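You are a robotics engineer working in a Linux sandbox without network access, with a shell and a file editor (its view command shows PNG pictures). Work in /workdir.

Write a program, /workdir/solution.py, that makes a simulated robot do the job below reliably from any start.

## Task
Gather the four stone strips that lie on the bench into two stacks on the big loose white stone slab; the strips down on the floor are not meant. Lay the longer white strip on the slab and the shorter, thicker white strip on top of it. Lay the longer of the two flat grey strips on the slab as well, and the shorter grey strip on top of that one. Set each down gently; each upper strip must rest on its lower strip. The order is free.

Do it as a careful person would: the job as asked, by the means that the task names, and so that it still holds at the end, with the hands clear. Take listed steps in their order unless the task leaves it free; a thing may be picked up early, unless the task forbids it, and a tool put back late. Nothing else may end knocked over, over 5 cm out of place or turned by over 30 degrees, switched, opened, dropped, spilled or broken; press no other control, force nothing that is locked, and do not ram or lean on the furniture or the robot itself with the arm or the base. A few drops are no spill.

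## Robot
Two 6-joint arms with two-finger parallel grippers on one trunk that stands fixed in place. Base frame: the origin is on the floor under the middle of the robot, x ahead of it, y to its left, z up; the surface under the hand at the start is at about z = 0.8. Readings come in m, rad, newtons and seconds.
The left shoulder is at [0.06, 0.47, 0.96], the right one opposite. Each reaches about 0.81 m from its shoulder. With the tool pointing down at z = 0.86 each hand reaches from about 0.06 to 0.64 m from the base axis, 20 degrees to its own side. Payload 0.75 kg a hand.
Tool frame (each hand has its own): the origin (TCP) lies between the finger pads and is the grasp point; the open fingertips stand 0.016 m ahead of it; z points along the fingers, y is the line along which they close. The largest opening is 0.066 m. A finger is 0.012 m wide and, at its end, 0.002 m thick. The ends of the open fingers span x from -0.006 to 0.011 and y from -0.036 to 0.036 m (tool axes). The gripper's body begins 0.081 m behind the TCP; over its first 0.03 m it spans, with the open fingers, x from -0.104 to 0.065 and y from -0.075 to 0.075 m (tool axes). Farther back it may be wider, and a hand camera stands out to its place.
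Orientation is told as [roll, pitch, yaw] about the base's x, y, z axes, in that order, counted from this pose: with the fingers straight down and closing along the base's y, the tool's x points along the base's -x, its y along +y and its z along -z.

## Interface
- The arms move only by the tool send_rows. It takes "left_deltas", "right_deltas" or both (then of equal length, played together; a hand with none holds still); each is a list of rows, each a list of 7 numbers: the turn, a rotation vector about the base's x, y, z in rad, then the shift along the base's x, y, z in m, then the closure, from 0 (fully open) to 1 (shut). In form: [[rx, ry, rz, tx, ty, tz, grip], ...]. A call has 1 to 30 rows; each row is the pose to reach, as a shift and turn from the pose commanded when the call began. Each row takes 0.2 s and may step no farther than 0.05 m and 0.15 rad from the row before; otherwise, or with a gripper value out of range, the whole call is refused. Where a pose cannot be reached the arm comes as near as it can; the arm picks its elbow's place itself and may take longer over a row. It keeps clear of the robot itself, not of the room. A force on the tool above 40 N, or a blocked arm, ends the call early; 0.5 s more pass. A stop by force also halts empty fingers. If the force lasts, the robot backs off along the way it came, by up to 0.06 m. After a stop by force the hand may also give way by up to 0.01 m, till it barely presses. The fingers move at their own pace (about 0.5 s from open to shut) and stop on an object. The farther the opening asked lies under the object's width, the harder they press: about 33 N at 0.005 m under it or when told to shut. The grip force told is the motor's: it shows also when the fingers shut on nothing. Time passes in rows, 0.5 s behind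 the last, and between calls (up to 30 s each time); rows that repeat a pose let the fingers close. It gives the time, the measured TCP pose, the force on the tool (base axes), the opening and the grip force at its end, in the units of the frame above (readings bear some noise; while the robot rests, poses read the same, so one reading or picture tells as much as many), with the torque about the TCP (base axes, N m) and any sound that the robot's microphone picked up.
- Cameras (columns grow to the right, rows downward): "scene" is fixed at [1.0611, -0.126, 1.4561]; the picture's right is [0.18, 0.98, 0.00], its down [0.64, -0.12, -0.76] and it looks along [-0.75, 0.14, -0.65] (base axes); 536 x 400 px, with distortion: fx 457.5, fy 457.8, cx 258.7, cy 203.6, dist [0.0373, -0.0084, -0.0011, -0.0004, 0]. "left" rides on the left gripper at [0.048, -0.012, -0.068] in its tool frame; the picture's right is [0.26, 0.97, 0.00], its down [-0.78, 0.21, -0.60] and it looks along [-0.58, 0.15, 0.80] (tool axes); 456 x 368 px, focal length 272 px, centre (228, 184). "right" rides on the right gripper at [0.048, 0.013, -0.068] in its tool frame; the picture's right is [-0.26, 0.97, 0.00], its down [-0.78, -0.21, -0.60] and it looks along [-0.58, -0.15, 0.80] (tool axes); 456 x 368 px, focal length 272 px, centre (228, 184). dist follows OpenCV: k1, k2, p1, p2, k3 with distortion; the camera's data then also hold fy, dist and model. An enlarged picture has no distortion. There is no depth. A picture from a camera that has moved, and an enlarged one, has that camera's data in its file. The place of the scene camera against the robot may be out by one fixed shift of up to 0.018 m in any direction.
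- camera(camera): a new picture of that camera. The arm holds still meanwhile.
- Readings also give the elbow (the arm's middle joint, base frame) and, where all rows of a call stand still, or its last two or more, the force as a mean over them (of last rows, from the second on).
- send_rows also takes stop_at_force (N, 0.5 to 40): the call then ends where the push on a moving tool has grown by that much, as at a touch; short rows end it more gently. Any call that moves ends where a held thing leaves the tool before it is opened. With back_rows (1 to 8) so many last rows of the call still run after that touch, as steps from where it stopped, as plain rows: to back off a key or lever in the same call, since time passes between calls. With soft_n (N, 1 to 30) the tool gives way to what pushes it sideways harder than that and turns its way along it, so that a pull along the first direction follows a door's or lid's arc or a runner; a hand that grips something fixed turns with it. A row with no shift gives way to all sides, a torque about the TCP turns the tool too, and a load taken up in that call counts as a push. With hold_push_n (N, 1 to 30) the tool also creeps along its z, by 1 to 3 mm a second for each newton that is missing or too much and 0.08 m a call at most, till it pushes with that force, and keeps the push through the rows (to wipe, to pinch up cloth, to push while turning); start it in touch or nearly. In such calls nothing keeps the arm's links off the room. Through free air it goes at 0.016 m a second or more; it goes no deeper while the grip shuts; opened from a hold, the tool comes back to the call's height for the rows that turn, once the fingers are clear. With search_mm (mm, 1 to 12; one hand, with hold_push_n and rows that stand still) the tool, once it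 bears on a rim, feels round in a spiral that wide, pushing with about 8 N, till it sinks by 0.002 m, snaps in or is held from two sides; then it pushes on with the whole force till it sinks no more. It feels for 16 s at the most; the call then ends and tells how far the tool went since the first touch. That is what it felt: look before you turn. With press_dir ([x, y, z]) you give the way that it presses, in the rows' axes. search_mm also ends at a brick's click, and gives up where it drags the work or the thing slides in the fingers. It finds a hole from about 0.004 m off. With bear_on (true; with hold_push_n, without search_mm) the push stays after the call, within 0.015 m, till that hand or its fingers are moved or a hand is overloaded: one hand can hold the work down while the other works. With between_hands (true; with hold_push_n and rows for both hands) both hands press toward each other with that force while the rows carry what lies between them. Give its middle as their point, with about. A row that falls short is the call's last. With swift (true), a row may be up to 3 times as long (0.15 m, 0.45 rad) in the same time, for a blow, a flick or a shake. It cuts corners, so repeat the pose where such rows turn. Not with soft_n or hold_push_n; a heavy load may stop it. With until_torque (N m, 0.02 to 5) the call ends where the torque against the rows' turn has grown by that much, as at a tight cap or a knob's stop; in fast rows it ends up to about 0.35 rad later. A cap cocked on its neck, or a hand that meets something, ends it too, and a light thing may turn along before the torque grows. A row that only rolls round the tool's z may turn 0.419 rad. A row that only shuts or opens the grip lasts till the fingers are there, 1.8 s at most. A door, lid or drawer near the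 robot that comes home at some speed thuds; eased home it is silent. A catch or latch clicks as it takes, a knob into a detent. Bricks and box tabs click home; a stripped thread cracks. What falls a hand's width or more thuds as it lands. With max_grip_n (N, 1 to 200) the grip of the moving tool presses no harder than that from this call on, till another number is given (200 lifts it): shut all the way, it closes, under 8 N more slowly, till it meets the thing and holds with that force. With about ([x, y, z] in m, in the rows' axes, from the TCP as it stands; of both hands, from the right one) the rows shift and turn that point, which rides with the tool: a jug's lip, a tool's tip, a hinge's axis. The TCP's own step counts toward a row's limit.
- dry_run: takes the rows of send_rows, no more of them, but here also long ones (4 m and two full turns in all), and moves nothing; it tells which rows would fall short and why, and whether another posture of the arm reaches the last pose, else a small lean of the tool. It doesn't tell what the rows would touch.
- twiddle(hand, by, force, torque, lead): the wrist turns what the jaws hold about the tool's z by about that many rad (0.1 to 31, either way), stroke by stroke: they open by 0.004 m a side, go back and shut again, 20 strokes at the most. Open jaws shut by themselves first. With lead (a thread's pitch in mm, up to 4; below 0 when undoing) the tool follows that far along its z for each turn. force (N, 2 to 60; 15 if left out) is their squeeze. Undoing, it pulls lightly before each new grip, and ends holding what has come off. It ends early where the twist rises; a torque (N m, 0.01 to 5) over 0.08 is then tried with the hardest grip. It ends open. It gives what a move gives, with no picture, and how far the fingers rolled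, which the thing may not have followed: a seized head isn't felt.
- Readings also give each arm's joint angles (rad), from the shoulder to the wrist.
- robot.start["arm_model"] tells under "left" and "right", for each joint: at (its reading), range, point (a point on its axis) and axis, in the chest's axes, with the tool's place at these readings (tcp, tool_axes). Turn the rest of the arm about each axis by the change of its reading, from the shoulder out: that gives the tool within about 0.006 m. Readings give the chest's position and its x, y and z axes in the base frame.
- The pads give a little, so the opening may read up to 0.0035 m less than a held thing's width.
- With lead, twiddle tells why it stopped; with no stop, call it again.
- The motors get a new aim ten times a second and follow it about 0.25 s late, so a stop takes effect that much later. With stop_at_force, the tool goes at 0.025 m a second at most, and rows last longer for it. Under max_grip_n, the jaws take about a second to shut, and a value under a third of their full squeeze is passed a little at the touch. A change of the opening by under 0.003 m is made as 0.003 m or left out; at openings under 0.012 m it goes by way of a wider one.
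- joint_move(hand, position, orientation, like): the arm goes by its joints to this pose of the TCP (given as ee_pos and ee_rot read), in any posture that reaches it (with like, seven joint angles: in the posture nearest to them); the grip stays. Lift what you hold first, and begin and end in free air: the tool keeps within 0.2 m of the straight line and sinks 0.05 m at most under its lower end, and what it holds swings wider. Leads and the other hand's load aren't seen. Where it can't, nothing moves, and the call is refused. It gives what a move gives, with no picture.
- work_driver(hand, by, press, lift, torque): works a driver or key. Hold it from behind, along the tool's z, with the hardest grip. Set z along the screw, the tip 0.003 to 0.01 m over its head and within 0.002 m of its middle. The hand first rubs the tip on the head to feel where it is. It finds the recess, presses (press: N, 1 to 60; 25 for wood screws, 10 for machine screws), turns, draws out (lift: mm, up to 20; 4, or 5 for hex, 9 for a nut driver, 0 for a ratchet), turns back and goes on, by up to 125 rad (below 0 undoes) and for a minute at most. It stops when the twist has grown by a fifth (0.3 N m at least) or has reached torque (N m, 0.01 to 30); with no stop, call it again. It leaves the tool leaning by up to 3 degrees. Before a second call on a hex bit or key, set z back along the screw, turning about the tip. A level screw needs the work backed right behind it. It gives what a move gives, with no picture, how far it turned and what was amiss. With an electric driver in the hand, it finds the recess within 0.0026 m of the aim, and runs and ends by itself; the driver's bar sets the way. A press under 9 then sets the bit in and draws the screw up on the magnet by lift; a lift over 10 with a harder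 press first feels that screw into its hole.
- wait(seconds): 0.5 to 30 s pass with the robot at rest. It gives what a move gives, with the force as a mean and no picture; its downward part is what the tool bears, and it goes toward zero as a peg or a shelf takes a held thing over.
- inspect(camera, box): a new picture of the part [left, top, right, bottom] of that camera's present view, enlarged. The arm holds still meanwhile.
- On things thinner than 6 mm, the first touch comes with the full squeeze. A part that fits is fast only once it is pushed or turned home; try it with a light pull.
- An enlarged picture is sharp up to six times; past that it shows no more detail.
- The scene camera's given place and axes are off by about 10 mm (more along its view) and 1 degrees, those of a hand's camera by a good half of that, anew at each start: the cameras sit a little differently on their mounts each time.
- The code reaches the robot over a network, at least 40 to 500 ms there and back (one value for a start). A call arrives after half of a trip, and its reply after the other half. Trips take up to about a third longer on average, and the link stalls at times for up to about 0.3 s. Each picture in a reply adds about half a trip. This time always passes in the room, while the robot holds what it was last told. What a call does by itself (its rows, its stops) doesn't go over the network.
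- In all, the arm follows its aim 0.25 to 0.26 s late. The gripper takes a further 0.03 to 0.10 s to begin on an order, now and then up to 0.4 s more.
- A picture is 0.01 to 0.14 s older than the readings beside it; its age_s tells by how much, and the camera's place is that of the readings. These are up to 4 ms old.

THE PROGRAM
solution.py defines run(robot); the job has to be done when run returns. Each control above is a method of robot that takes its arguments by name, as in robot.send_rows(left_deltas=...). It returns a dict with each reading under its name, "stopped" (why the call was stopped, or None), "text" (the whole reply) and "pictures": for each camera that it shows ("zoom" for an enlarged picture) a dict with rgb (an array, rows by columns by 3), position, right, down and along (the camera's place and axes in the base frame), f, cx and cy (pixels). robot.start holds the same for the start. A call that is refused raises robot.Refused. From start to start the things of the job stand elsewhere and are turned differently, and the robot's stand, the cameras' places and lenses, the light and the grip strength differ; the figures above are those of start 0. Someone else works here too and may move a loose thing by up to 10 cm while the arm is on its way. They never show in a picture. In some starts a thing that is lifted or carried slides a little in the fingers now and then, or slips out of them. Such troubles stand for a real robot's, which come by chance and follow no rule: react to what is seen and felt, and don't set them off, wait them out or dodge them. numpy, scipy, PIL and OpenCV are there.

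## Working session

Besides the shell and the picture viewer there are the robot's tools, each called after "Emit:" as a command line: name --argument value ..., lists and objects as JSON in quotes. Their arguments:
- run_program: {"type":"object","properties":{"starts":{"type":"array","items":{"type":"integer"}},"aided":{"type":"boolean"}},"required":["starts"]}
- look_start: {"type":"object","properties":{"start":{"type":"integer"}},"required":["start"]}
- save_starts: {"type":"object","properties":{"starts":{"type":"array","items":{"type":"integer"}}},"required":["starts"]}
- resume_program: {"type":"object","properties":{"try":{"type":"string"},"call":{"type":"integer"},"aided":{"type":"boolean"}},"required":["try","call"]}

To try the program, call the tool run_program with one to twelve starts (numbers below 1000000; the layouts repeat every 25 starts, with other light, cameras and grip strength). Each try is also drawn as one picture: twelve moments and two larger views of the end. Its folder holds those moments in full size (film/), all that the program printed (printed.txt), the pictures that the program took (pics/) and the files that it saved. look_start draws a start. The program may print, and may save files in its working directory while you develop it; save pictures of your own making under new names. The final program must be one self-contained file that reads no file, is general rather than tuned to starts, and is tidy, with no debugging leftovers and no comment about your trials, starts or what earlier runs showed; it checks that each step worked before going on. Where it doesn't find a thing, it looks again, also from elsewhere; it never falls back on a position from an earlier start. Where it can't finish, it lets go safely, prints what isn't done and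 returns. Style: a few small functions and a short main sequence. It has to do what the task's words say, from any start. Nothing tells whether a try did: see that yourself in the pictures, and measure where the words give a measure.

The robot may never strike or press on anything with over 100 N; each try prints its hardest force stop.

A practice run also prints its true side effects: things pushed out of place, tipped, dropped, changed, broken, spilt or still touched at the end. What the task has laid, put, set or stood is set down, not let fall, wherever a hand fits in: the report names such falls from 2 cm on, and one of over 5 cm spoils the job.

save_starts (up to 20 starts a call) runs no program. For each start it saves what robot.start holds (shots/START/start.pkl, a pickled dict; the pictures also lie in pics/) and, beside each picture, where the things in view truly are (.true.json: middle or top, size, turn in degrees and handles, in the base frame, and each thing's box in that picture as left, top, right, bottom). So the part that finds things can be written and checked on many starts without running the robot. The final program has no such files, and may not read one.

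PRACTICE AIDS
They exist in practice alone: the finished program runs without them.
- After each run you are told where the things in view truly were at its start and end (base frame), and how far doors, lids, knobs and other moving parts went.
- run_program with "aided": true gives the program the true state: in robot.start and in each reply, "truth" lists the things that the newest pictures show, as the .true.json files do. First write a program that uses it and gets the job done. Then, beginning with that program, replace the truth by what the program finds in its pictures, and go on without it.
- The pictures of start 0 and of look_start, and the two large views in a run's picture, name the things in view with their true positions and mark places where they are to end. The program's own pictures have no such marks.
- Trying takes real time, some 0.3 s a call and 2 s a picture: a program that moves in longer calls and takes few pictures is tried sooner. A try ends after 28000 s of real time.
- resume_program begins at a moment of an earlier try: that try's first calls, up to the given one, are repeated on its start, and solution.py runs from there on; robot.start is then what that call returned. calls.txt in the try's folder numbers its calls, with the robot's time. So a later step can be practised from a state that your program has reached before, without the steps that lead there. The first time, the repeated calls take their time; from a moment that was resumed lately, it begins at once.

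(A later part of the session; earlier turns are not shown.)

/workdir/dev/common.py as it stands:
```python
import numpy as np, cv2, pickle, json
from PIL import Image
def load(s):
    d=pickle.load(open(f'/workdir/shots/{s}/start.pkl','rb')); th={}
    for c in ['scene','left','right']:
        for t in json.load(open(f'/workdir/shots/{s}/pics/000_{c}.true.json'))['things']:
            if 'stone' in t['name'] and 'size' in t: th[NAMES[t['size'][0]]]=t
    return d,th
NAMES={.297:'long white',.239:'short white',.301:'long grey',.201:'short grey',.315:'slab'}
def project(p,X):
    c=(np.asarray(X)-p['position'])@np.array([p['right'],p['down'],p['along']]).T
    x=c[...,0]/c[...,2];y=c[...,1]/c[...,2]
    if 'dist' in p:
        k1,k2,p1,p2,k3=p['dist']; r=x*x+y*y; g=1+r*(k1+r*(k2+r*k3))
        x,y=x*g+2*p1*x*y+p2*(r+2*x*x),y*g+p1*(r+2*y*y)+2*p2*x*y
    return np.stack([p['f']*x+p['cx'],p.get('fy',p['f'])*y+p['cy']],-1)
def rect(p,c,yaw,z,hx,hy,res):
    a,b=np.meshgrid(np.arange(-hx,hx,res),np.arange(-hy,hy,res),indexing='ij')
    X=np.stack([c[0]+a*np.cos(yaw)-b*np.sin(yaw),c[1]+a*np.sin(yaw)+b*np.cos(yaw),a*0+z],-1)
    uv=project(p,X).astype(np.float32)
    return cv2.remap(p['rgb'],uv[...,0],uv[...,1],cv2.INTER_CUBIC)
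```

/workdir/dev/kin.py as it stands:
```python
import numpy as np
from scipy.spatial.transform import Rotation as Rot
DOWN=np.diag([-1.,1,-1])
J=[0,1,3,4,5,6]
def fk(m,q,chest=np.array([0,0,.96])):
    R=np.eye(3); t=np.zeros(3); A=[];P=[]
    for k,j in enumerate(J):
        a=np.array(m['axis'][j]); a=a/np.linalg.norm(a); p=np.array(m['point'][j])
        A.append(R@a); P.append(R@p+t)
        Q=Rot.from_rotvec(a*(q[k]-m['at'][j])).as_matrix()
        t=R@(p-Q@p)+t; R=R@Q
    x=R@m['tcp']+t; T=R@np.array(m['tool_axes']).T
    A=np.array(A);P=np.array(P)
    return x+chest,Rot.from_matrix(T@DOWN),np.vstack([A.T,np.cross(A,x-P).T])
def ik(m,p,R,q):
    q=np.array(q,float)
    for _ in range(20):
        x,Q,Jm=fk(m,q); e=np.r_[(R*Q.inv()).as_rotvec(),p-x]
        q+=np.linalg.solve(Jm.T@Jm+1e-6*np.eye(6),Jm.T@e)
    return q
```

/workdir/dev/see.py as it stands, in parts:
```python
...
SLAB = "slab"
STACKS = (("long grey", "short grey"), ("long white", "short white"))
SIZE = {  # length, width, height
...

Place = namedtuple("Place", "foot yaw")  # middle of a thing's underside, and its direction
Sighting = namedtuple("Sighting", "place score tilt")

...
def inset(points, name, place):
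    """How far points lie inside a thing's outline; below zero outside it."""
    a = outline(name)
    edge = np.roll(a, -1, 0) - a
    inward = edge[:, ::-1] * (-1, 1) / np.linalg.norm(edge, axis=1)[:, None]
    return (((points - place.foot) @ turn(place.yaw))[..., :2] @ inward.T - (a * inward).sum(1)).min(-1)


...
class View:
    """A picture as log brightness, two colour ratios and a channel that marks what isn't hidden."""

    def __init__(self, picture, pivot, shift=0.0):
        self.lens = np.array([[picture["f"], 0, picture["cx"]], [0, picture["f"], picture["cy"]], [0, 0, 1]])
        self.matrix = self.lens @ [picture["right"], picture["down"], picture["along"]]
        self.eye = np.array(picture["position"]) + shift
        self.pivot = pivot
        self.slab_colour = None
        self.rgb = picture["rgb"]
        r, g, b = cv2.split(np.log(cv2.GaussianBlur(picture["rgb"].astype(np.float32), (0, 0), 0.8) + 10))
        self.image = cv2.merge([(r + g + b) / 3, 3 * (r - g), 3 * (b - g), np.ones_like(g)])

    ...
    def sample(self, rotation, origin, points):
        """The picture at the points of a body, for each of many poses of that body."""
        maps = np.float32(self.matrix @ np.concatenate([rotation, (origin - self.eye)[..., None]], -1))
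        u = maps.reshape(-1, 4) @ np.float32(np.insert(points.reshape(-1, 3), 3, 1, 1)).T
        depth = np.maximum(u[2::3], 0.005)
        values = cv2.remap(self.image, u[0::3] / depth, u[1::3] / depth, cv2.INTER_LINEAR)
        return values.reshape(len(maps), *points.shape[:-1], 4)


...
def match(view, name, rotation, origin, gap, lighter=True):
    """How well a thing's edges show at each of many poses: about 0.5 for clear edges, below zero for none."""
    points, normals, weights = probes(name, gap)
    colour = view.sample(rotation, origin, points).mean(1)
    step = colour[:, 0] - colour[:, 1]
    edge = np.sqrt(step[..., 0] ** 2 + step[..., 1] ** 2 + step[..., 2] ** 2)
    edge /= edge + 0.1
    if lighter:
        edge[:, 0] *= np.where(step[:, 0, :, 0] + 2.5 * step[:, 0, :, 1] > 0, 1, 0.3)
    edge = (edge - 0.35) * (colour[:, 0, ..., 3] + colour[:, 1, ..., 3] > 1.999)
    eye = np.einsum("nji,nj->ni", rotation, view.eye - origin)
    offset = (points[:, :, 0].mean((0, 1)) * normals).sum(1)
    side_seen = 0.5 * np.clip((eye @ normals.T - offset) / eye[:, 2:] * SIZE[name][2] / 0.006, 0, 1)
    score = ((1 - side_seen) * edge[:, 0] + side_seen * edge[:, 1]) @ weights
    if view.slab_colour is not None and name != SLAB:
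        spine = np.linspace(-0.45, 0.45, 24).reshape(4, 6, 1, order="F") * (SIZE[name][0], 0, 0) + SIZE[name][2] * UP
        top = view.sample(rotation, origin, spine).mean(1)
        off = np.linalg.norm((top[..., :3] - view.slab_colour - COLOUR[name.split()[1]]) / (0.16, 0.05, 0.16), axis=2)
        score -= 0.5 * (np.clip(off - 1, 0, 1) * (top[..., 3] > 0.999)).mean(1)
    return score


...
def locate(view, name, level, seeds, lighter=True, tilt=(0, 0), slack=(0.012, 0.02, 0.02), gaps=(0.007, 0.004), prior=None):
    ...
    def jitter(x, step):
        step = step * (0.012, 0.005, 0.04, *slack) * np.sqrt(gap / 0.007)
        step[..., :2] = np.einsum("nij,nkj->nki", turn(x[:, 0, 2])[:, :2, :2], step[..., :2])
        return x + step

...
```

```bash
cd /workdir/dev && cat an1.py an2.py an3.py; cat ../runs/003_start0/solution.py; grep -h stopped ../runs/*/printed.txt | sed 's/.*stopped in row [0-9]*//' | sort | uniq -c; cat ../runs/004_start16/printed.txt | cut -c1-170 | head -70
```

```text
import pickle,sys,numpy as np
from kin import *
np.set_printoptions(linewidth=200,precision=1,suppress=True)
for run in sys.argv[1:]:
  L=pickle.load(open(f'../runs/{run}/log.pkl','rb')); s=L[0][3]
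  for h in('left','right'):
    m=s['arm_model'][h]; p=np.array(s[h+'_ee_pos']);R=Rot.from_euler('xyz',s[h+'_ee_rot'])
    q0=np.array(s[h+'_joint angles'])[J]; E=[];D=[];fe=[]
    for n,tag,kw,r in L[1:]:
        row=np.array(kw[h+'_deltas'][-1]); p=p+row[3:6]; R=Rot.from_rotvec(row[:3])*R
        q=np.array(r[h+'_joint angles'])[J]; qc=ik(m,p,R,q)
        x,Q,_=fk(m,q); fe.append(np.r_[(Q*Rot.from_euler('xyz',r[h+'_ee_rot']).inv()).as_rotvec(),x-r[h+'_ee_pos']])
        E.append(qc-q);D.append(q-q0); q0=q
        if run==sys.argv[1] and h=='left' and len(E)<45: print(len(E),'dq',D[-1]*1e3,'e',E[-1]*1e3,'dx',(np.array(r[h+'_ee_pos'])-p)*1e3,r[h+'_contact_force'])
    E=np.array(E)*1e3;D=np.array(D)*1e3
    print(run,h,'fk err',np.abs(fe).max(0)*1e3)
    for seg in range(3):
        e=E[seg*39:(seg+1)*39];d=D[seg*39:(seg+1)*39]
        up=np.array([np.median(e[d[:,j]>4,j]) for j in range(6)]);dn=np.array([np.median(e[d[:,j]<-4,j]) for j in range(6)])
        print('   band',(up-dn)/2,'mid',(up+dn)/2,'sd',np.array([np.std(e[d[:,j]>4,j]) for j in range(6)]))
from common import *
W=Image.new('RGB',(400*5,340*4)); V=Image.new('RGB',(600*3,300*7))
for s in range(20):
    d,th=load(s); t=th['slab']; p=d['pictures']['scene']
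    W.paste(Image.fromarray(rect(p,t['centre'],np.radians(t['yaw'])+np.pi/2,.815,.17,.2,.001)),((s%5)*400,(s//5)*340))
    V.paste(Image.fromarray(rect(p,(.43,.03),0,.812,.3,.6,.002)),((s%3)*600,(s//3)*300))
W.save('/tmp/a.png');V.save('/tmp/b.png')
import pickle,sys,numpy as np
from kin import *
np.set_printoptions(linewidth=200,precision=2,suppress=True)
for run in sys.argv[1:]:
  L=pickle.load(open(f'../runs/{run}/log.pkl','rb')); s=L[0][3]
  for h in('left','right'):
    m=s['arm_model'][h]; p=np.array(s[h+'_ee_pos']);R=Rot.from_euler('xyz',s[h+'_ee_rot'])
    q0=np.array(s[h+'_joint angles'])[J]; E=[];D=[];T=[]
    for n,tag,kw,r in L[1:]:
        row=np.array(kw[h+'_deltas'][-1]); p=p+row[3:6]; R=Rot.from_rotvec(row[:3])*R
        q=np.array(r[h+'_joint angles'])[J]
        x,Q,Jm=fk(m,q)
        e=np.linalg.solve(Jm,np.r_[(R*Rot.from_euler('xyz',r[h+'_ee_rot']).inv()).as_rotvec(),p-r[h+'_ee_pos']])
        E.append(e);D.append(q-q0); q0=q; T.append(Jm.T@np.r_[r[h+'_moment'],r[h+'_contact_force']])
    E=np.array(E)*1e3;D=np.array(D)*1e3;T=np.array(T)
    print(run,h)
    for seg in range(3):
        sl=slice(seg*39,(seg+1)*39);e=E[sl];d=D[sl];t=T[sl]
        up=np.array([np.median(t[d[:,j]>4,j]) for j in range(6)]);dn=np.array([np.median(t[d[:,j]<-4,j]) for j in range(6)])
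        f=[np.polyfit(t[:,j],e[:,j],1) for j in range(6)]
        print('   tau band',(up-dn)/2,'mid',(up+dn)/2,'mrad/Nm',np.array([a[0] for a in f]),'res',np.array([np.std(e[:,j]-np.polyval(f[j],t[:,j])) for j in range(6)]))
import numpy as np, pickle
from scipy.spatial.transform import Rotation as Rot
LOG=[]
def run(robot):
    LOG.append(('start','',{},{k:v for k,v in robot.start.items() if k!='pictures'}))
    rng=np.random.default_rng(1)
    cmd={h:(np.array(robot.start[h+'_ee_pos']),Rot.from_euler('xyz',robot.start[h+'_ee_rot'])) for h in('left','right')}
    def go(tg,v=0.03,hold=0):
        D={}
        for h,(p,R) in tg.items():
            D[h]=(np.array(p)-cmd[h][0],(R*cmd[h][1].inv()).as_rotvec())
        n=int(max(1,max(np.ceil(max(np.linalg.norm(d)/v,np.linalg.norm(w)/0.12)) for d,w in D.values())))
        kw={h+'_deltas':[[*map(float,w*min(k,n)/n),*map(float,d*min(k,n)/n),0] for k in range(1,n+1+hold)] for h,(d,w) in D.items()}
        r=robot.send_rows(**kw); LOG.append(('send_rows','',kw,r))
        if r['stopped']: print(r['stopped'])
        cmd.update({h:(np.array(p),R) for h,(p,R) in tg.items()})
    def P(p,yaw=0,lean=0):
        return {'left':(np.array(p),Rot.from_euler('xyz',[0,-lean,yaw])),'right':(np.array(p)*[1,-1,1],Rot.from_euler('xyz',[0,-lean,-yaw]))}
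    for base,yaw,lean in (([.40,.25,.95],0,0),([.33,.40,.95],-.8,0),([.50,.16,.95],0,.4)):
        b=np.array(base); go(P(b,yaw,lean))
        for ax in range(3):
            for s in (1,2,3,2,1,0,-1,-2,-1,0):
                d=np.zeros(3); d[ax]=s*.012; go(P(b+d,yaw,lean))
        for k in range(8):
            go(P(b+rng.uniform(-.04,.04,3),yaw+rng.uniform(-.3,.3),lean+rng.uniform(-.15,.15)),hold=2*(k%2))
    pickle.dump(LOG,open('log.pkl','wb'))
      8  (left hand): the force on the tool changed by as much as was asked; the commanded pose now lies on the row's line, as far along as the tool got
      1  (left hand): the force on the tool passed its limit at 40 N (the readings are from after the stop); the commanded pose is now the measured one
      1  (left hand): the force on the tool passed its limit at 56 N (the readings are from after the stop); the commanded pose is now the measured one
      8  (right hand): the force on the tool changed by as much as was asked; the commanded pose now lies on the row's line, as far along as the tool got
      1  (right hand): the force on the tool passed its limit at 48 N (the readings are from after the stop); the commanded pose is now the measured one
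      2  (right hand): the held thing left the tool; the commanded pose is now the measured one
left park      n=8 at [0.1988 0.2791 1.0548] err [ 0.  -2.   2.  -1.2 -0.9  4.8] F [ 7.5 -8.5  3.5] 0.0659 
right park      n=10 at [ 0.1978 -0.2796  1.0564] err [ 4.  -4.   0.  -2.2  0.4  6.4] F [7.4 9.2 4.2] 0.0659 
right over      n=12 at [ 0.4496 -0.1679  0.9825] err [-5.7 20.8  0.1  0.  -2.3 -7.5] F [-17.1 -12.8  -6. ] 0.0659 
right pre width 0.058 0.0 moved [ 0.9  0.6 -0.2] 
right hover     n=8 at [ 0.5673 -0.1658  0.8371] err [-6.2 20.9 -2.3 -5.  -4.5 -9.1] F [1.7 2.5 4.9] 0.058 
right hover2    n=1 at [ 0.5696 -0.1635  0.8397] err [-9.5  7.7  4.4 -2.7 -2.2 -6.5] F [-1.3 -2.8 -7.2] 0.058 
     truth long grey [0.58, -0.161, 0.806] 2.0 0 [0.8, 0.812]
lean 40.0
right near      n=1 at [ 0.573  -0.1607  0.8337] err [ 5.6 -6.7 -0.4  0.7  0.6  0.5] F [-10.5  -9.3   5.3] 0.058 
right touch     n=9 at [ 0.5712 -0.1611  0.8302] err [ 5.6 -6.7  1.6 -1.1  0.2 23. ] F [-8.3 -7.8 -0.1] 0.058 stopped in row 3 (right hand): the force on the tool changed
  ground 0.8210074666825723
right ease      n=1 at [ 0.5689 -0.1626  0.8286] err [-9.7 11.8  2.4 -2.3 -1.5 -3.6] F [-8.3 -6.7 -2.6] 0.058 
right close width 0.0 25.4 moved [ 1.7 -1.2  2. ] 
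     truth long grey [0.582, -0.144, 0.806] 2.0 0 [0.8, 0.812]
right lift      n=4 at [ 0.5749 -0.16    0.8713] err [-7.   1.9  3.3  2.6  1.3  2.7] F [ 1.4 -1.  -9.2] 0.0 
right lift2     n=1 at [ 0.5745 -0.1597  0.8736] err [ 5.6 -6.7 -2.4  2.2  1.6  5. ] F [18. 13. -6.] 0.0 
     truth long grey [0.582, -0.144, 0.806] 2.0 0 [0.8, 0.812]
right mid       n=5 at [ 0.5267 -0.0603  0.8742] err [  5.8 -15.7  -4.4   1.6   0.2   5.6] F [-12.2 -16.8   1.9] 0.0 
right beside    n=4 at [ 0.4655 -0.0056  0.869 ] err [-6.1 -2.5  7.8 -1.2 -0.1  0.4] F [-13.5 -24.5   0.4] 0.0 
     truth long grey [0.582, -0.144, 0.806] 2.0 0 [0.8, 0.812]
right above     n=2 at [0.4707 0.0265 0.8608] err [-14.5  -1.5  -3.3  -6.9 -11.7  -7.8] F [ -5.9 -11.5   1.8] 0.0 
right above2    n=1 at [0.4735 0.0295 0.8701] err [ 6.5 -8.7  3.4 -4.1 -8.7  1.5] F [-5.5 -9.1  2.7] 0.0 
     truth long grey [0.582, -0.144, 0.806] 2.0 0 [0.8, 0.812]
right near      n=3 at [0.474  0.0315 0.8786] err [ 20.  -14.3   4.7  -3.6  -6.7  24. ] F [-3.7 -7.2  2.2] 0.0 
right set       n=22 at [0.471  0.0273 0.8398] err [-13.    8.4   5.2  -6.6 -10.9   4.2] F [13.5 26.5 -6.5] 0.0 stopped in row 3 (right hand): the force on the tool chang
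     truth long grey [0.582, -0.144, 0.806] 2.0 0 [0.8, 0.812]
right open width 0.054 0.1 moved [-0.8 -1.1  1. ] 
right clear     n=5 at [0.473  0.0289 0.8874] err [ 19.  -12.   -2.6   2.8   2.7 -13.4] F [ 2.8  6.4 -2.5] 0.054 
right wide width 0.0659 0.1 moved [-0.4 -0.5 -2. ] 
     truth long grey [0.582, -0.144, 0.806] 2.0 0 [0.8, 0.812]
right after     n=8 at [0.4671 0.0291 0.8862] err [-153.2 -652.3    4.3   98.4  -36.3 -118.8] F [ 3.8  2.3 -7.3] 0.0659 
right park      n=18 at [ 0.2094 -0.2746  1.0915] err [ 44.6 -18.9 -39.6   9.4   5.4  41.5] F [6.3 9.  4.7] 0.0659 
     truth long grey [0.582, -0.144, 0.806] 2.0 0 [0.8, 0.812]
right over      n=16 at [ 0.4086 -0.2346  0.9913] err [-8.4  7.7 -5.8 -5.4 -4.9  1.3] F [-13.3  -9.   -2.7] 0.0659 
right pre width 0.0441 0.0 moved [2.  0.6 0.1] 
right hover     n=7 at [ 0.4217 -0.3077  0.8472] err [-1.4  8.3 -2.8 -5.6 -2.7 -1.1] F [1.6 2.3 5.1] 0.0441 
right hover2    n=1 at [ 0.4229 -0.3096  0.8442] err [-14.1  10.8   0.4  -4.4  -4.6  -4.1] F [-12.5  -8.3   0.9] 0.0441 
     truth short grey [0.428, -0.309, 0.806] -80.0 0 [0.8, 0.812]
lean 20.0
right near      n=1 at [ 0.4282 -0.3049  0.8356] err [ 2.5 -8.1 -0.7  0.9  0.1  0.3] F [-10.2  -5.3   3.7] 0.0441 
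right touch     n=9 at [ 0.4275 -0.305   0.8328] err [ 4.6 -8.7 -1.3  0.2 -0.  23.5] F [-7.2 -6.  -3.7] 0.0441 stopped in row 3 (right hand): the force on the tool change
  ground 0.8215236885505691
right ease      n=1 at [ 0.4302 -0.3033  0.8377] err [ 4.1 -6.  -2.4  2.7  1.7  2.9] F [-7.6 -5.8 -1.9] 0.0441 
right close width 0.0 23.2 moved [0.5 0.5 1.5] 
     truth short grey [0.428, -0.309, 0.806] -80.0 0 [0.8, 0.812]
right lift      n=4 at [ 0.4321 -0.3024  0.8843] err [ 15.1 -22.3   0.    4.8   2.6   6.6] F [-0.1 -0.4 -9.5] 0.0 
right lift2     n=1 at [ 0.4294 -0.3035  0.8843] err [ 8.9 -9.9 -4.7  2.1  1.5  6.6] F [ 0.9 -0.1  3.9] 0.0 
     truth short grey [0.428, -0.309, 0.806] -80.0 0 [0.8, 0.812]
right mid       n=5 at [ 0.4996 -0.2273  0.8762] err [ 1.5  3.1 -0.8 -1.3 -0.7 -1.5] F [-16.9 -13.7  -0.2] 0.0 
right beside    n=16 at [ 0.5802 -0.1885  0.8734] err [ 4.3 14.2 -5.2  0.7  0.6 -4.3] F [-18.7 -10.1   2.2] 0.0 
     truth short grey [0.428, -0.309, 0.806] -80.0 0 [0.8, 0.812]
right above     n=2 at [ 0.5792 -0.1429  0.873 ] err [-0.   0.1  1.1  1.3  1.2 -4.7] F [-22.1 -14.7  -1.7] 0.0 
right above2    n=1 at [ 0.5775 -0.1445  0.8735] err [-10.7  10.7  -3.6  -0.4  -0.4  -4.2] F [ 6.6  4.3 -2.8] 0.0 
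     truth short grey [0.428, -0.309, 0.806] -80.0 0 [0.8, 0.812]
right near      n=2 at [ 0.5774 -0.1442  0.8582] err [-3.   5.  -2.9 -0.5 -0.1 -2.5] F [2.9 2.3 5.5] 0.0 
right set       n=9 at [ 0.5745 -0.1467  0.8355] err [-11.8  14.7  -5.9  -3.4  -2.6  -6.2] F [-9.6 -7.3 -1.9] 0.0 stopped in row 10 (right hand): the force on the tool ch
     truth short grey [0.428, -0.309, 0.806] -80.0 0 [0.8, 0.812]
right open width 0.0399 0.0 moved [-0.7 -0.1  0.3] 
right clear     n=4 at [ 0.5762 -0.1446  0.8993] err [-2.   4.  -0.6  2.4  2.2  3.5] F [-0.1  0.5 -9.3] 0.0399 
right wide width 0.0659 0.1 moved [1.  1.4 4.5] 
     truth short grey [0.428, -0.309, 0.806] -80.0 0 [0.8, 0.812]
right after     n=7 at [ 0.466  -0.1436  1.0107] err [-1.7 -9.1 -9.9  3.9  4.6  8.7] F [18.2 13.7  2.1] 0.0659 
right park      n=13 at [ 0.1973 -0.2807  1.0688] err [ 19.  -19.    0.2  -2.7  -0.7  18.8] F [7.9 9.8 4.5] 0.0659 
     truth short grey [0.428, -0.309, 0.806] -80.0 0 [0.8, 0.812]
left over      n=9 at [0.3903 0.2994 0.9812] err [12.1 16.2  2.7 -1.5 -1.6 -8.8] F [-12.6   4.7  -2.7] 0.0659 
left pre width 0.058 0.1 moved [ 1.4 -0.2 -0.1] 
left hover     n=8 at [0.5161 0.2938 0.8465] err [  4.2  16.7  -2.2  -3.9   1.8 -10.5] F [-14.5   4.8   1.4] 0.058 
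left hover2    n=1 at [0.5212 0.2923 0.8508] err [ 2.5  6.8 -2.2  1.2  0.3 -6.2] F [-2.8  1.  -7.3] 0.058 
     truth long white [0.52, 0.292, 0.81] -4.0 0 [0.8, 0.82]
lean 0.0
```

```bash
cd /workdir/dev && python an3.py 003_start0 003_start1 003_start3; grep -h -B3 -A2 "passed its limit" ../runs/004*/printed.txt | cut -c1-200
```

```text
003_start0 left
   tau band [-0.2   0.74 -5.29  0.1   3.1  -0.03] mid [ 0.06  0.66  0.08 -0.14 -0.17 -0.03] mrad/Nm [ -7.64   1.02  -1.97   0.39   1.49 -75.93] res [ 2.3  16.58  2.34  2.06  3.04  2.53]
   tau band [-0.25  0.49 -4.44 -0.04 -0.09 -0.03] mid [ 0.02  0.44  0.09  0.19 -0.46  0.01] mrad/Nm [ -9.46  -2.78  -2.26  -0.25   0.29 -67.58] res [ 3.26 14.28  2.26  2.33  4.13  3.95]
   tau band [-0.57  0.89 -5.6   0.29  3.24  0.03] mid [ 0.29  0.93  0.14  0.03 -0.38 -0.  ] mrad/Nm [-1.05 -0.35 -1.79  0.33  1.07 40.85] res [ 2.49 19.18  3.15  3.28  3.59  3.2 ]
003_start0 right
   tau band [-0.24  0.71 -5.28  0.1   2.97 -0.03] mid [-0.07  0.63  0.21 -0.16 -0.09 -0.02] mrad/Nm [ -6.55   0.76  -2.06   0.4    1.84 -68.74] res [ 2.61 16.94  2.35  2.37  3.78  2.04]
   tau band [-0.27  0.58 -4.12 -0.19 -0.02 -0.03] mid [-0.09  0.45 -0.33  0.16 -0.66  0.01] mrad/Nm [ -8.82  -2.68  -2.3   -1.39  -0.03 -36.76] res [ 2.61 13.44  3.01  1.54  4.52  3.3 ]
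   tau band [-0.4   1.1  -5.72  0.28  3.57  0.03] mid [-0.01  0.84  0.24  0.04  0.05 -0.  ] mrad/Nm [-1.26 -0.44 -1.85 -1.07  1.36 63.34] res [ 2.95 19.45  2.49  4.31  3.81  3.75]
003_start1 left
   tau band [-0.23  0.46 -4.51 -0.11  2.55 -0.04] mid [ 0.05  0.61 -0.01 -0.03 -0.22 -0.02] mrad/Nm [ -7.95  -0.76  -1.98  -4.41   1.83 -78.5 ] res [ 2.09 17.89  4.19  2.48  5.71  2.47]
   tau band [-0.21  0.32 -3.87 -0.09 -0.47 -0.05] mid [ 0.07  0.37  0.01  0.12 -0.42 -0.03] mrad/Nm [ -7.74  -3.73  -2.18  -1.02   0.05 -88.76] res [ 3.75 13.5   2.45  2.28  4.21  4.71]
   tau band [-0.01  0.54 -4.79  0.14  2.88  0.02] mid [-0.08  0.74  0.1   0.02 -0.26  0.01] mrad/Nm [-0.89 -1.65 -2.15 -1.66  1.88 46.28] res [ 2.36 19.71  3.99  3.73  5.    4.86]
003_start1 right
   tau band [-0.26  0.79 -5.26  0.01  2.99 -0.03] mid [-0.02  0.65  0.25 -0.12 -0.11  0.  ] mrad/Nm [ -6.2    0.82  -2.04  -0.67   1.66 -81.8 ] res [ 2.72 17.17  3.2   1.41  3.9   2.97]
   tau band [-0.25  0.53 -4.57 -0.05 -0.29 -0.04] mid [-0.    0.4   0.05  0.18 -0.38 -0.01] mrad/Nm [ -8.74  -2.41  -2.36   0.92   0.26 -73.96] res [ 3.22 14.19  3.44  1.6   4.55  3.41]
   tau band [-0.53  1.04 -5.64  0.23  3.4   0.01] mid [ 0.02  1.    0.26 -0.    0.11  0.01] mrad/Nm [-1.49 -0.37 -1.95  0.69  1.25 28.7 ] res [ 3.43 20.52  3.64  3.49  4.02  5.13]
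003_start3 left
   tau band [-0.29  0.77 -4.76 -0.03  2.32 -0.03] mid [ 0.03  0.52  0.42 -0.19  0.22  0.  ] mrad/Nm [ -5.46   0.47  -2.2   -0.14   1.97 -67.39] res [ 2.48 16.65  5.46  1.89  7.05  3.18]
   tau band [-0.24  0.52 -3.93 -0.03 -0.3  -0.03] mid [-0.01  0.42  0.09  0.28 -0.46  0.01] mrad/Nm [ -9.75  -2.22  -2.42  -0.64   0.22 -70.79] res [ 4.13 14.    3.27  1.62  5.51  4.55]
   tau band [-0.49  0.79 -5.33  0.15  3.22  0.03] mid [ 0.28  0.73  0.06  0.01 -0.02  0.  ] mrad/Nm [-1.61 -0.86 -1.98  0.32  1.49 56.57] res [ 2.99 19.05  4.12  4.33  4.8   4.65]
003_start3 right
   tau band [-0.32  0.86 -5.43  0.13  3.03 -0.03] mid [ 0.02  0.55  0.01 -0.15 -0.18 -0.01] mrad/Nm [ -7.38   1.28  -1.72  -0.69   1.72 -88.01] res [ 3.08 14.98  4.98  2.43  4.39  3.52]
   tau band [-0.28  0.59 -4.24 -0.03 -0.03 -0.04] mid [-0.01  0.41 -0.24  0.23 -0.62  0.  ] mrad/Nm [ -7.04  -2.55  -2.09  -1.71  -0.01 -56.84] res [ 3.32 13.68  3.98  1.68  5.32  3.58]
   tau band [-0.43  1.05 -5.64  0.25  3.54  0.01] mid [-0.04  0.86  0.3  -0.04  0.09  0.  ] mrad/Nm [-1.07 -0.32 -2.01  0.51  1.63 44.22] res [ 3.06 19.44  5.03  3.81  5.27  4.57]
```

```bash
cd /workdir/dev && cat > main.py <<'E'
"""Gathers the four stone strips into two stacks on the slab.

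The scene camera finds the things by fitting their outlines to its picture. A hand's own camera then
measures each strip against the fingertips, and strips are taken up and set down by touch.
"""
from collections import Counter, namedtuple
from functools import lru_cache

import cv2
import numpy as np
from scipy.spatial.transform import Rotation as Rot

BENCH = 0.8
SLAB = "slab"
RESTS_ON = {"long grey": SLAB, "short grey": "long grey", "long white": SLAB, "short white": "long white"}
SIZE = {  # length, width, height
    SLAB: (0.315, 0.254, 0.015),
    "long grey": (0.301, 0.034, 0.012),
    "short grey": (0.201, 0.020, 0.012),
    "long white": (0.297, 0.034, 0.020),
    "short white": (0.239, 0.026, 0.030),
}
SLAB_OUTLINE = np.array([(0.156, 0.127), (-0.116, 0.127), (-0.158, -0.125), (0.024, -0.127), (0.158, -0.033)])
COLOUR = {  # a top face's colour less the slab's, in a View's channels, and its spread
    "white": ((0.1, 0.02, -0.22), (0.18, 0.12, 0.25)),
    "grey": ((-0.36, 0.075, -0.05), (0.18, 0.05, 0.2)),
}
ZONES = ((-0.3, 0.34), (-0.58, -0.08), (0.1, 0.62))  # stretches of the bench along y; the first holds the slab
NEAR, FAR = 0.22, 0.7  # the free part of the bench along x

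UP = np.array([0.0, 0.0, 1.0])
FINGERS_DOWN = np.diag([-1.0, 1.0, -1.0])
TIP = np.array([0.003, 0.0, 0.016])  # between the fingertips, in the tool frame
OPEN = 0.066
JOINTS = [0, 1, 3, 4, 5, 6]
PLAY = np.array([3.5, 19, 9.5, 2, 5.5, 4]) * 1e-3  # how far friction makes each joint trail its command
LEANS = np.radians(np.arange(0, 36, 5))
CLEARANCE = 0.018
TRIES = 4

Place = namedtuple("Place", "foot yaw")  # the middle of a thing's underside, and its direction
Sighting = namedtuple("Sighting", "place score share tilt hull")
Grip = namedtuple("Grip", "name lean hang")  # hang: the fingertips' reading above the strip's underside


class Setback(Exception):
    """A step didn't work out: the hand lets go and the bench is looked at anew."""


# Geometry

def heading(yaw):
    return np.stack([np.cos(yaw), np.sin(yaw), np.zeros_like(yaw)], -1)


def turn(yaw):
    return Rot.from_rotvec(np.multiply.outer(yaw, UP)).as_matrix()


def attitude(yaw, lean=0.0):
    return Rot.from_euler("xyz", [0, -lean, yaw])


def nearest_way(yaw, wanted):
    """Of a strip's two directions, the one nearer to the wanted one."""
    return wanted + (yaw - wanted + np.pi / 2) % np.pi - np.pi / 2


def difference(a, b):
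    """How far strip place a lies from b: along it, across it and in direction."""
    return np.abs([*((a.foot - b.foot) @ turn(b.yaw))[:2], nearest_way(a.yaw - b.yaw, 0)])


def outline(name):
    return SLAB_OUTLINE if name == SLAB else np.array([(1, 1), (-1, 1), (-1, -1), (1, -1)]) * SIZE[name][:2] / 2


def corners(name):
    return np.vstack([np.insert(outline(name), 2, z, 1) for z in (0, SIZE[name][2])])


def spine(name, foot, yaw):
    return foot[..., None, :] + np.linspace(-0.5, 0.5, 13)[:, None] * SIZE[name][0] * heading(yaw)[..., None, :]


def inset(points, name, place):
    """How far points lie inside a thing's outline; below zero outside it."""
    edge = np.roll(outline(name), -1, 0) - outline(name)
    inward = edge[:, ::-1] * (-1, 1) / np.linalg.norm(edge, axis=1)[:, None]
    return (((points - place.foot) @ turn(place.yaw))[..., :2] @ inward.T - (outline(name) * inward).sum(1)).min(-1)


def box(low, high):
    return np.stack(np.meshgrid(*zip(low, high)), -1).reshape(-1, 3)


def finger_outlines(opening, length=1.0):
    """The fingers' silhouettes as their hand's camera sees them, in the tool frame."""
    tip = np.array([(0.0074, 0.001, 0.016), (-0.0007, 0.0, 0.016)]) + (0, opening / 2, 0)
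    root = tip + length * np.array([(0.0079, 0.0071, -0.03), (-0.0058, 0.0, -0.03)])
    return np.array([root[0], *tip, root[1]]) * np.array([[(1, -1, 1)], [(1, 1, 1)]])


def scatter(count, low, high):
    return np.random.default_rng(0).uniform(low, high, (count, len(low)))


def climb(rate, seeds, stride, rounds=12):
    """Improves the best seeds by ever smaller random steps; returns those that are left, best first, and its rate."""
    rng = np.random.default_rng(0)
    rates = np.concatenate([rate(part) for part in np.array_split(seeds, len(seeds) // 1000 + 1)])
    for size in np.geomspace(1, 0.2, rounds):
        best = np.argsort(-rates)[:int(60 * size ** 1.5)]
        seeds, rates = seeds[best], rates[best]
        shape = (len(seeds), 600 // len(seeds))
        tries = seeds[:, None] + stride(seeds, size * rng.random((*shape, 1)) * rng.normal(size=(*shape, seeds.shape[1])))
        tried = rate(tries.reshape(-1, seeds.shape[1])).reshape(shape)
        for i in np.flatnonzero(tried.max(1) > rates):
            seeds[i], rates[i] = tries[i, tried[i].argmax()], tried[i].max()
    return seeds[np.argsort(-rates)], rates.max()


# Seeing

class View:
    """A picture as log brightness, two colour ratios and a channel that marks what isn't hidden.

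    The camera's pose is only roughly known: things may seem raised, and tilted about the pivot, by about the slack."""

    def __init__(self, picture, pivot=(0.45, 0.0, BENCH), slack=(0.012, 0.02, 0.02), shift=0.0):
        lens = np.array([[picture["f"], 0, picture["cx"]], [0, picture["f"], picture["cy"]], [0, 0, 1]])
        self.matrix = lens @ [picture["right"], picture["down"], picture["along"]]
        self.eye = np.array(picture["position"]) + shift
        self.pivot, self.slack, self.tilt, self.slab_colour = np.array(pivot), slack, (0.0, 0.0), None
        r, g, b = cv2.split(np.log(cv2.GaussianBlur(picture["rgb"].astype(np.float32), (0, 0), 0.8) + 10))
        self.image = cv2.merge([(r + g + b) / 3, 3 * (r - g), 3 * (b - g), np.ones_like(g)])

    def project(self, points):
        u = (points - self.eye) @ self.matrix.T
        return u[..., :2] / np.maximum(u[..., 2:], 0.002)

    def at_level(self, point, level):
        """Where the line of sight through a point meets that level."""
        return self.eye + (point - self.eye) * (level - self.eye[2]) / (point[2] - self.eye[2])

    def hide(self, points, margin=3):
        mask = np.zeros(self.image.shape[:2], np.uint8)
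        cv2.fillConvexPoly(mask, cv2.convexHull(np.int32(self.project(points).round())), 1)
        self.image[cv2.dilate(mask, np.ones((2 * margin + 1, 2 * margin + 1))) > 0] = 0

    def sample(self, rotation, origin, points):
        """The picture at the points of a body, for each of many poses of that body."""
        maps = np.float32(self.matrix @ np.concatenate([rotation, (origin - self.eye)[..., None]], -1))
        u = maps.reshape(-1, 4) @ np.float32(np.insert(points.reshape(-1, 3), 3, 1, 1)).T
        depth = np.maximum(u[2::3], 0.002)
        values = cv2.remap(self.image, u[0::3] / depth, u[1::3] / depth, cv2.INTER_LINEAR)
        return values.reshape(len(maps), *points.shape[:-1], 4)


@lru_cache(None)
def probes(name, gap):
    """Points just inside and outside a thing's top and bottom edges, indexed [side, sample, level, stretch]."""
    points, normals, weights = [], [], []
    for a, b in zip(outline(name), np.roll(outline(name), -1, 0)):
        length = np.linalg.norm(b - a)
        normal = np.array([b[1] - a[1], a[0] - b[0]]) / length
        count = 1 if length < 0.05 else round(length / (0.02 + 4 * gap))
        chipped = 0.001 if count > 1 and name != SLAB else 0.0
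        for share in np.linspace(0, 1, 4 * count + 2)[1:-1].reshape(count, 4):
            edge = a + np.outer(share, b - a) - chipped * normal
            points.append([[np.insert(edge + side * normal, 2, z, 1) for side in (-gap, gap)] for z in (SIZE[name][2], 0)])
            normals.append([*normal, 0])
            weights.append(max(length, 0.08) / count)
    return np.transpose(points, (2, 3, 1, 0, 4)), np.array(normals), np.array(weights) / sum(weights)


def edge_match(view, name, rotation, origin, gap, lighter):
    """For many poses: how well a thing's edges show (0.5 clearly, below 0 not at all), and the share that is in view."""
    points, normals, weights = probes(name, gap)
    inside, outside = view.sample(rotation, origin, points).swapaxes(0, 1)
    seen = np.float32(inside[..., 3] + outside[..., 3] > 1.999)
    step = np.einsum("nk...,nk...c->cn...", seen, inside - outside) / np.maximum(seen.sum(1), 1)
    edge = np.sqrt(step[0] ** 2 + step[1] ** 2 + step[2] ** 2)
    edge /= edge + 0.1
    if lighter:
        edge[:, 0] *= np.where(step[0, :, 0] + 2.5 * step[1, :, 0] > 0, 1, 0.3)
    eye = np.einsum("nji,nj->ni", rotation, view.eye - origin)
    facing = (eye @ normals.T - (points[:, :, 0].mean((0, 1)) * normals).sum(1)) / eye[:, 2:]
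    bottom = 0.5 * np.clip(facing * SIZE[name][2] / 0.006, 0, 1)
    counts = np.stack([1 - bottom, bottom], 1) * seen.mean(1) * weights
    return (counts * (edge - 0.35)).sum((1, 2)), counts.sum((1, 2))


def colour_mismatch(view, name, rotation, origin):
    """For many poses: the share of a strip's top that has the wrong colour."""
    if view.slab_colour is None or name == SLAB:
        return 0.0
    points = np.linspace(-0.45, 0.45, 24).reshape(6, 4, 1) * (SIZE[name][0], 0, 0) + SIZE[name][2] * UP
    top = view.sample(rotation, origin, points).mean(2)
    colour, spread = COLOUR[name.split()[1]]
    off = np.linalg.norm((top[..., :3] - view.slab_colour - colour) / spread, axis=2)
    return (np.clip(off - 1, 0, 1) * (top[..., 3] > 0.999)).mean(1)


def locate(view, parts, level, seeds, gaps, lighter=False, known=None):
    """Fits things that lie one on another at this level, from seeds of x, y and yaw.

    lighter: they are lighter than what they lie on. known: a place that holds lengthwise unless the picture denies it."""
    heights = np.cumsum([0] + [SIZE[name][2] for name in parts[:-1]])

    def poses(x):
        tilt = Rot.from_rotvec(np.insert(x[:, 4:], 2, 0, 1)).as_matrix()
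        ray = np.insert(x[:, :2], 2, level, 1) - view.eye
        plane = (*view.pivot[:2], level) + x[:, 3:4] * UP - view.eye
        origin = view.eye + ray * ((plane * tilt[..., 2]).sum(1) / (ray * tilt[..., 2]).sum(1))[:, None]
        return tilt @ turn(x[:, 2]), origin, view.pivot + np.einsum("nji,nj->ni", tilt, origin - view.pivot)

    def matches(rotation, origin):
        return np.mean([edge_match(view, name, rotation, origin + z * UP, gap, lighter) for name, z in zip(parts, heights)], 0)

    def rate(x):
        rotation, origin, foot = poses(x)
        doubt = (((x[:, 3:] - (0, *view.tilt)) / view.slack) ** 2).sum(1)
        if known:
            doubt += np.minimum(((foot - known.foot) @ heading(known.yaw) / 0.008) ** 2, 8)
        stain = colour_mismatch(view, parts[-1], rotation, origin + heights[-1] * UP)
        return matches(rotation, origin)[0] - 0.5 * stain - 0.004 * doubt

    def stride(x, step):
        step = step * (0.012, 0.005, 0.04, *view.slack) * np.sqrt(gap / 0.007)
        step[..., :2] = np.einsum("nij,nkj->nki", turn(x[:, 2])[:, :2, :2], step[..., :2])
        return step

    x = np.c_[seeds, np.tile((0, *view.tilt), (len(seeds), 1))]
    for gap in gaps:
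        x, score = climb(rate, x, stride)
    rotation, origin, foot = poses(x[:1])
    foot = foot[0, :2] if view.slab_colour is None and view.pivot[2] != BENCH else x[0, :2]
    hull = np.vstack([corners(name) + z * UP for name, z in zip(parts, heights)]) @ rotation[0].T + origin[0]
    return Sighting(Place(np.append(foot, level), x[0, 2]), score, matches(rotation, origin)[1, 0], x[0, 4:], hull)


def around(place, along, across, yaw, count=4000):
    seeds = scatter(count, (-along, -across, -yaw), (along, across, yaw))
    return seeds @ turn(place.yaw).T + (*place.foot[:2], place.yaw)
E
echo ok
```

```text
ok
```

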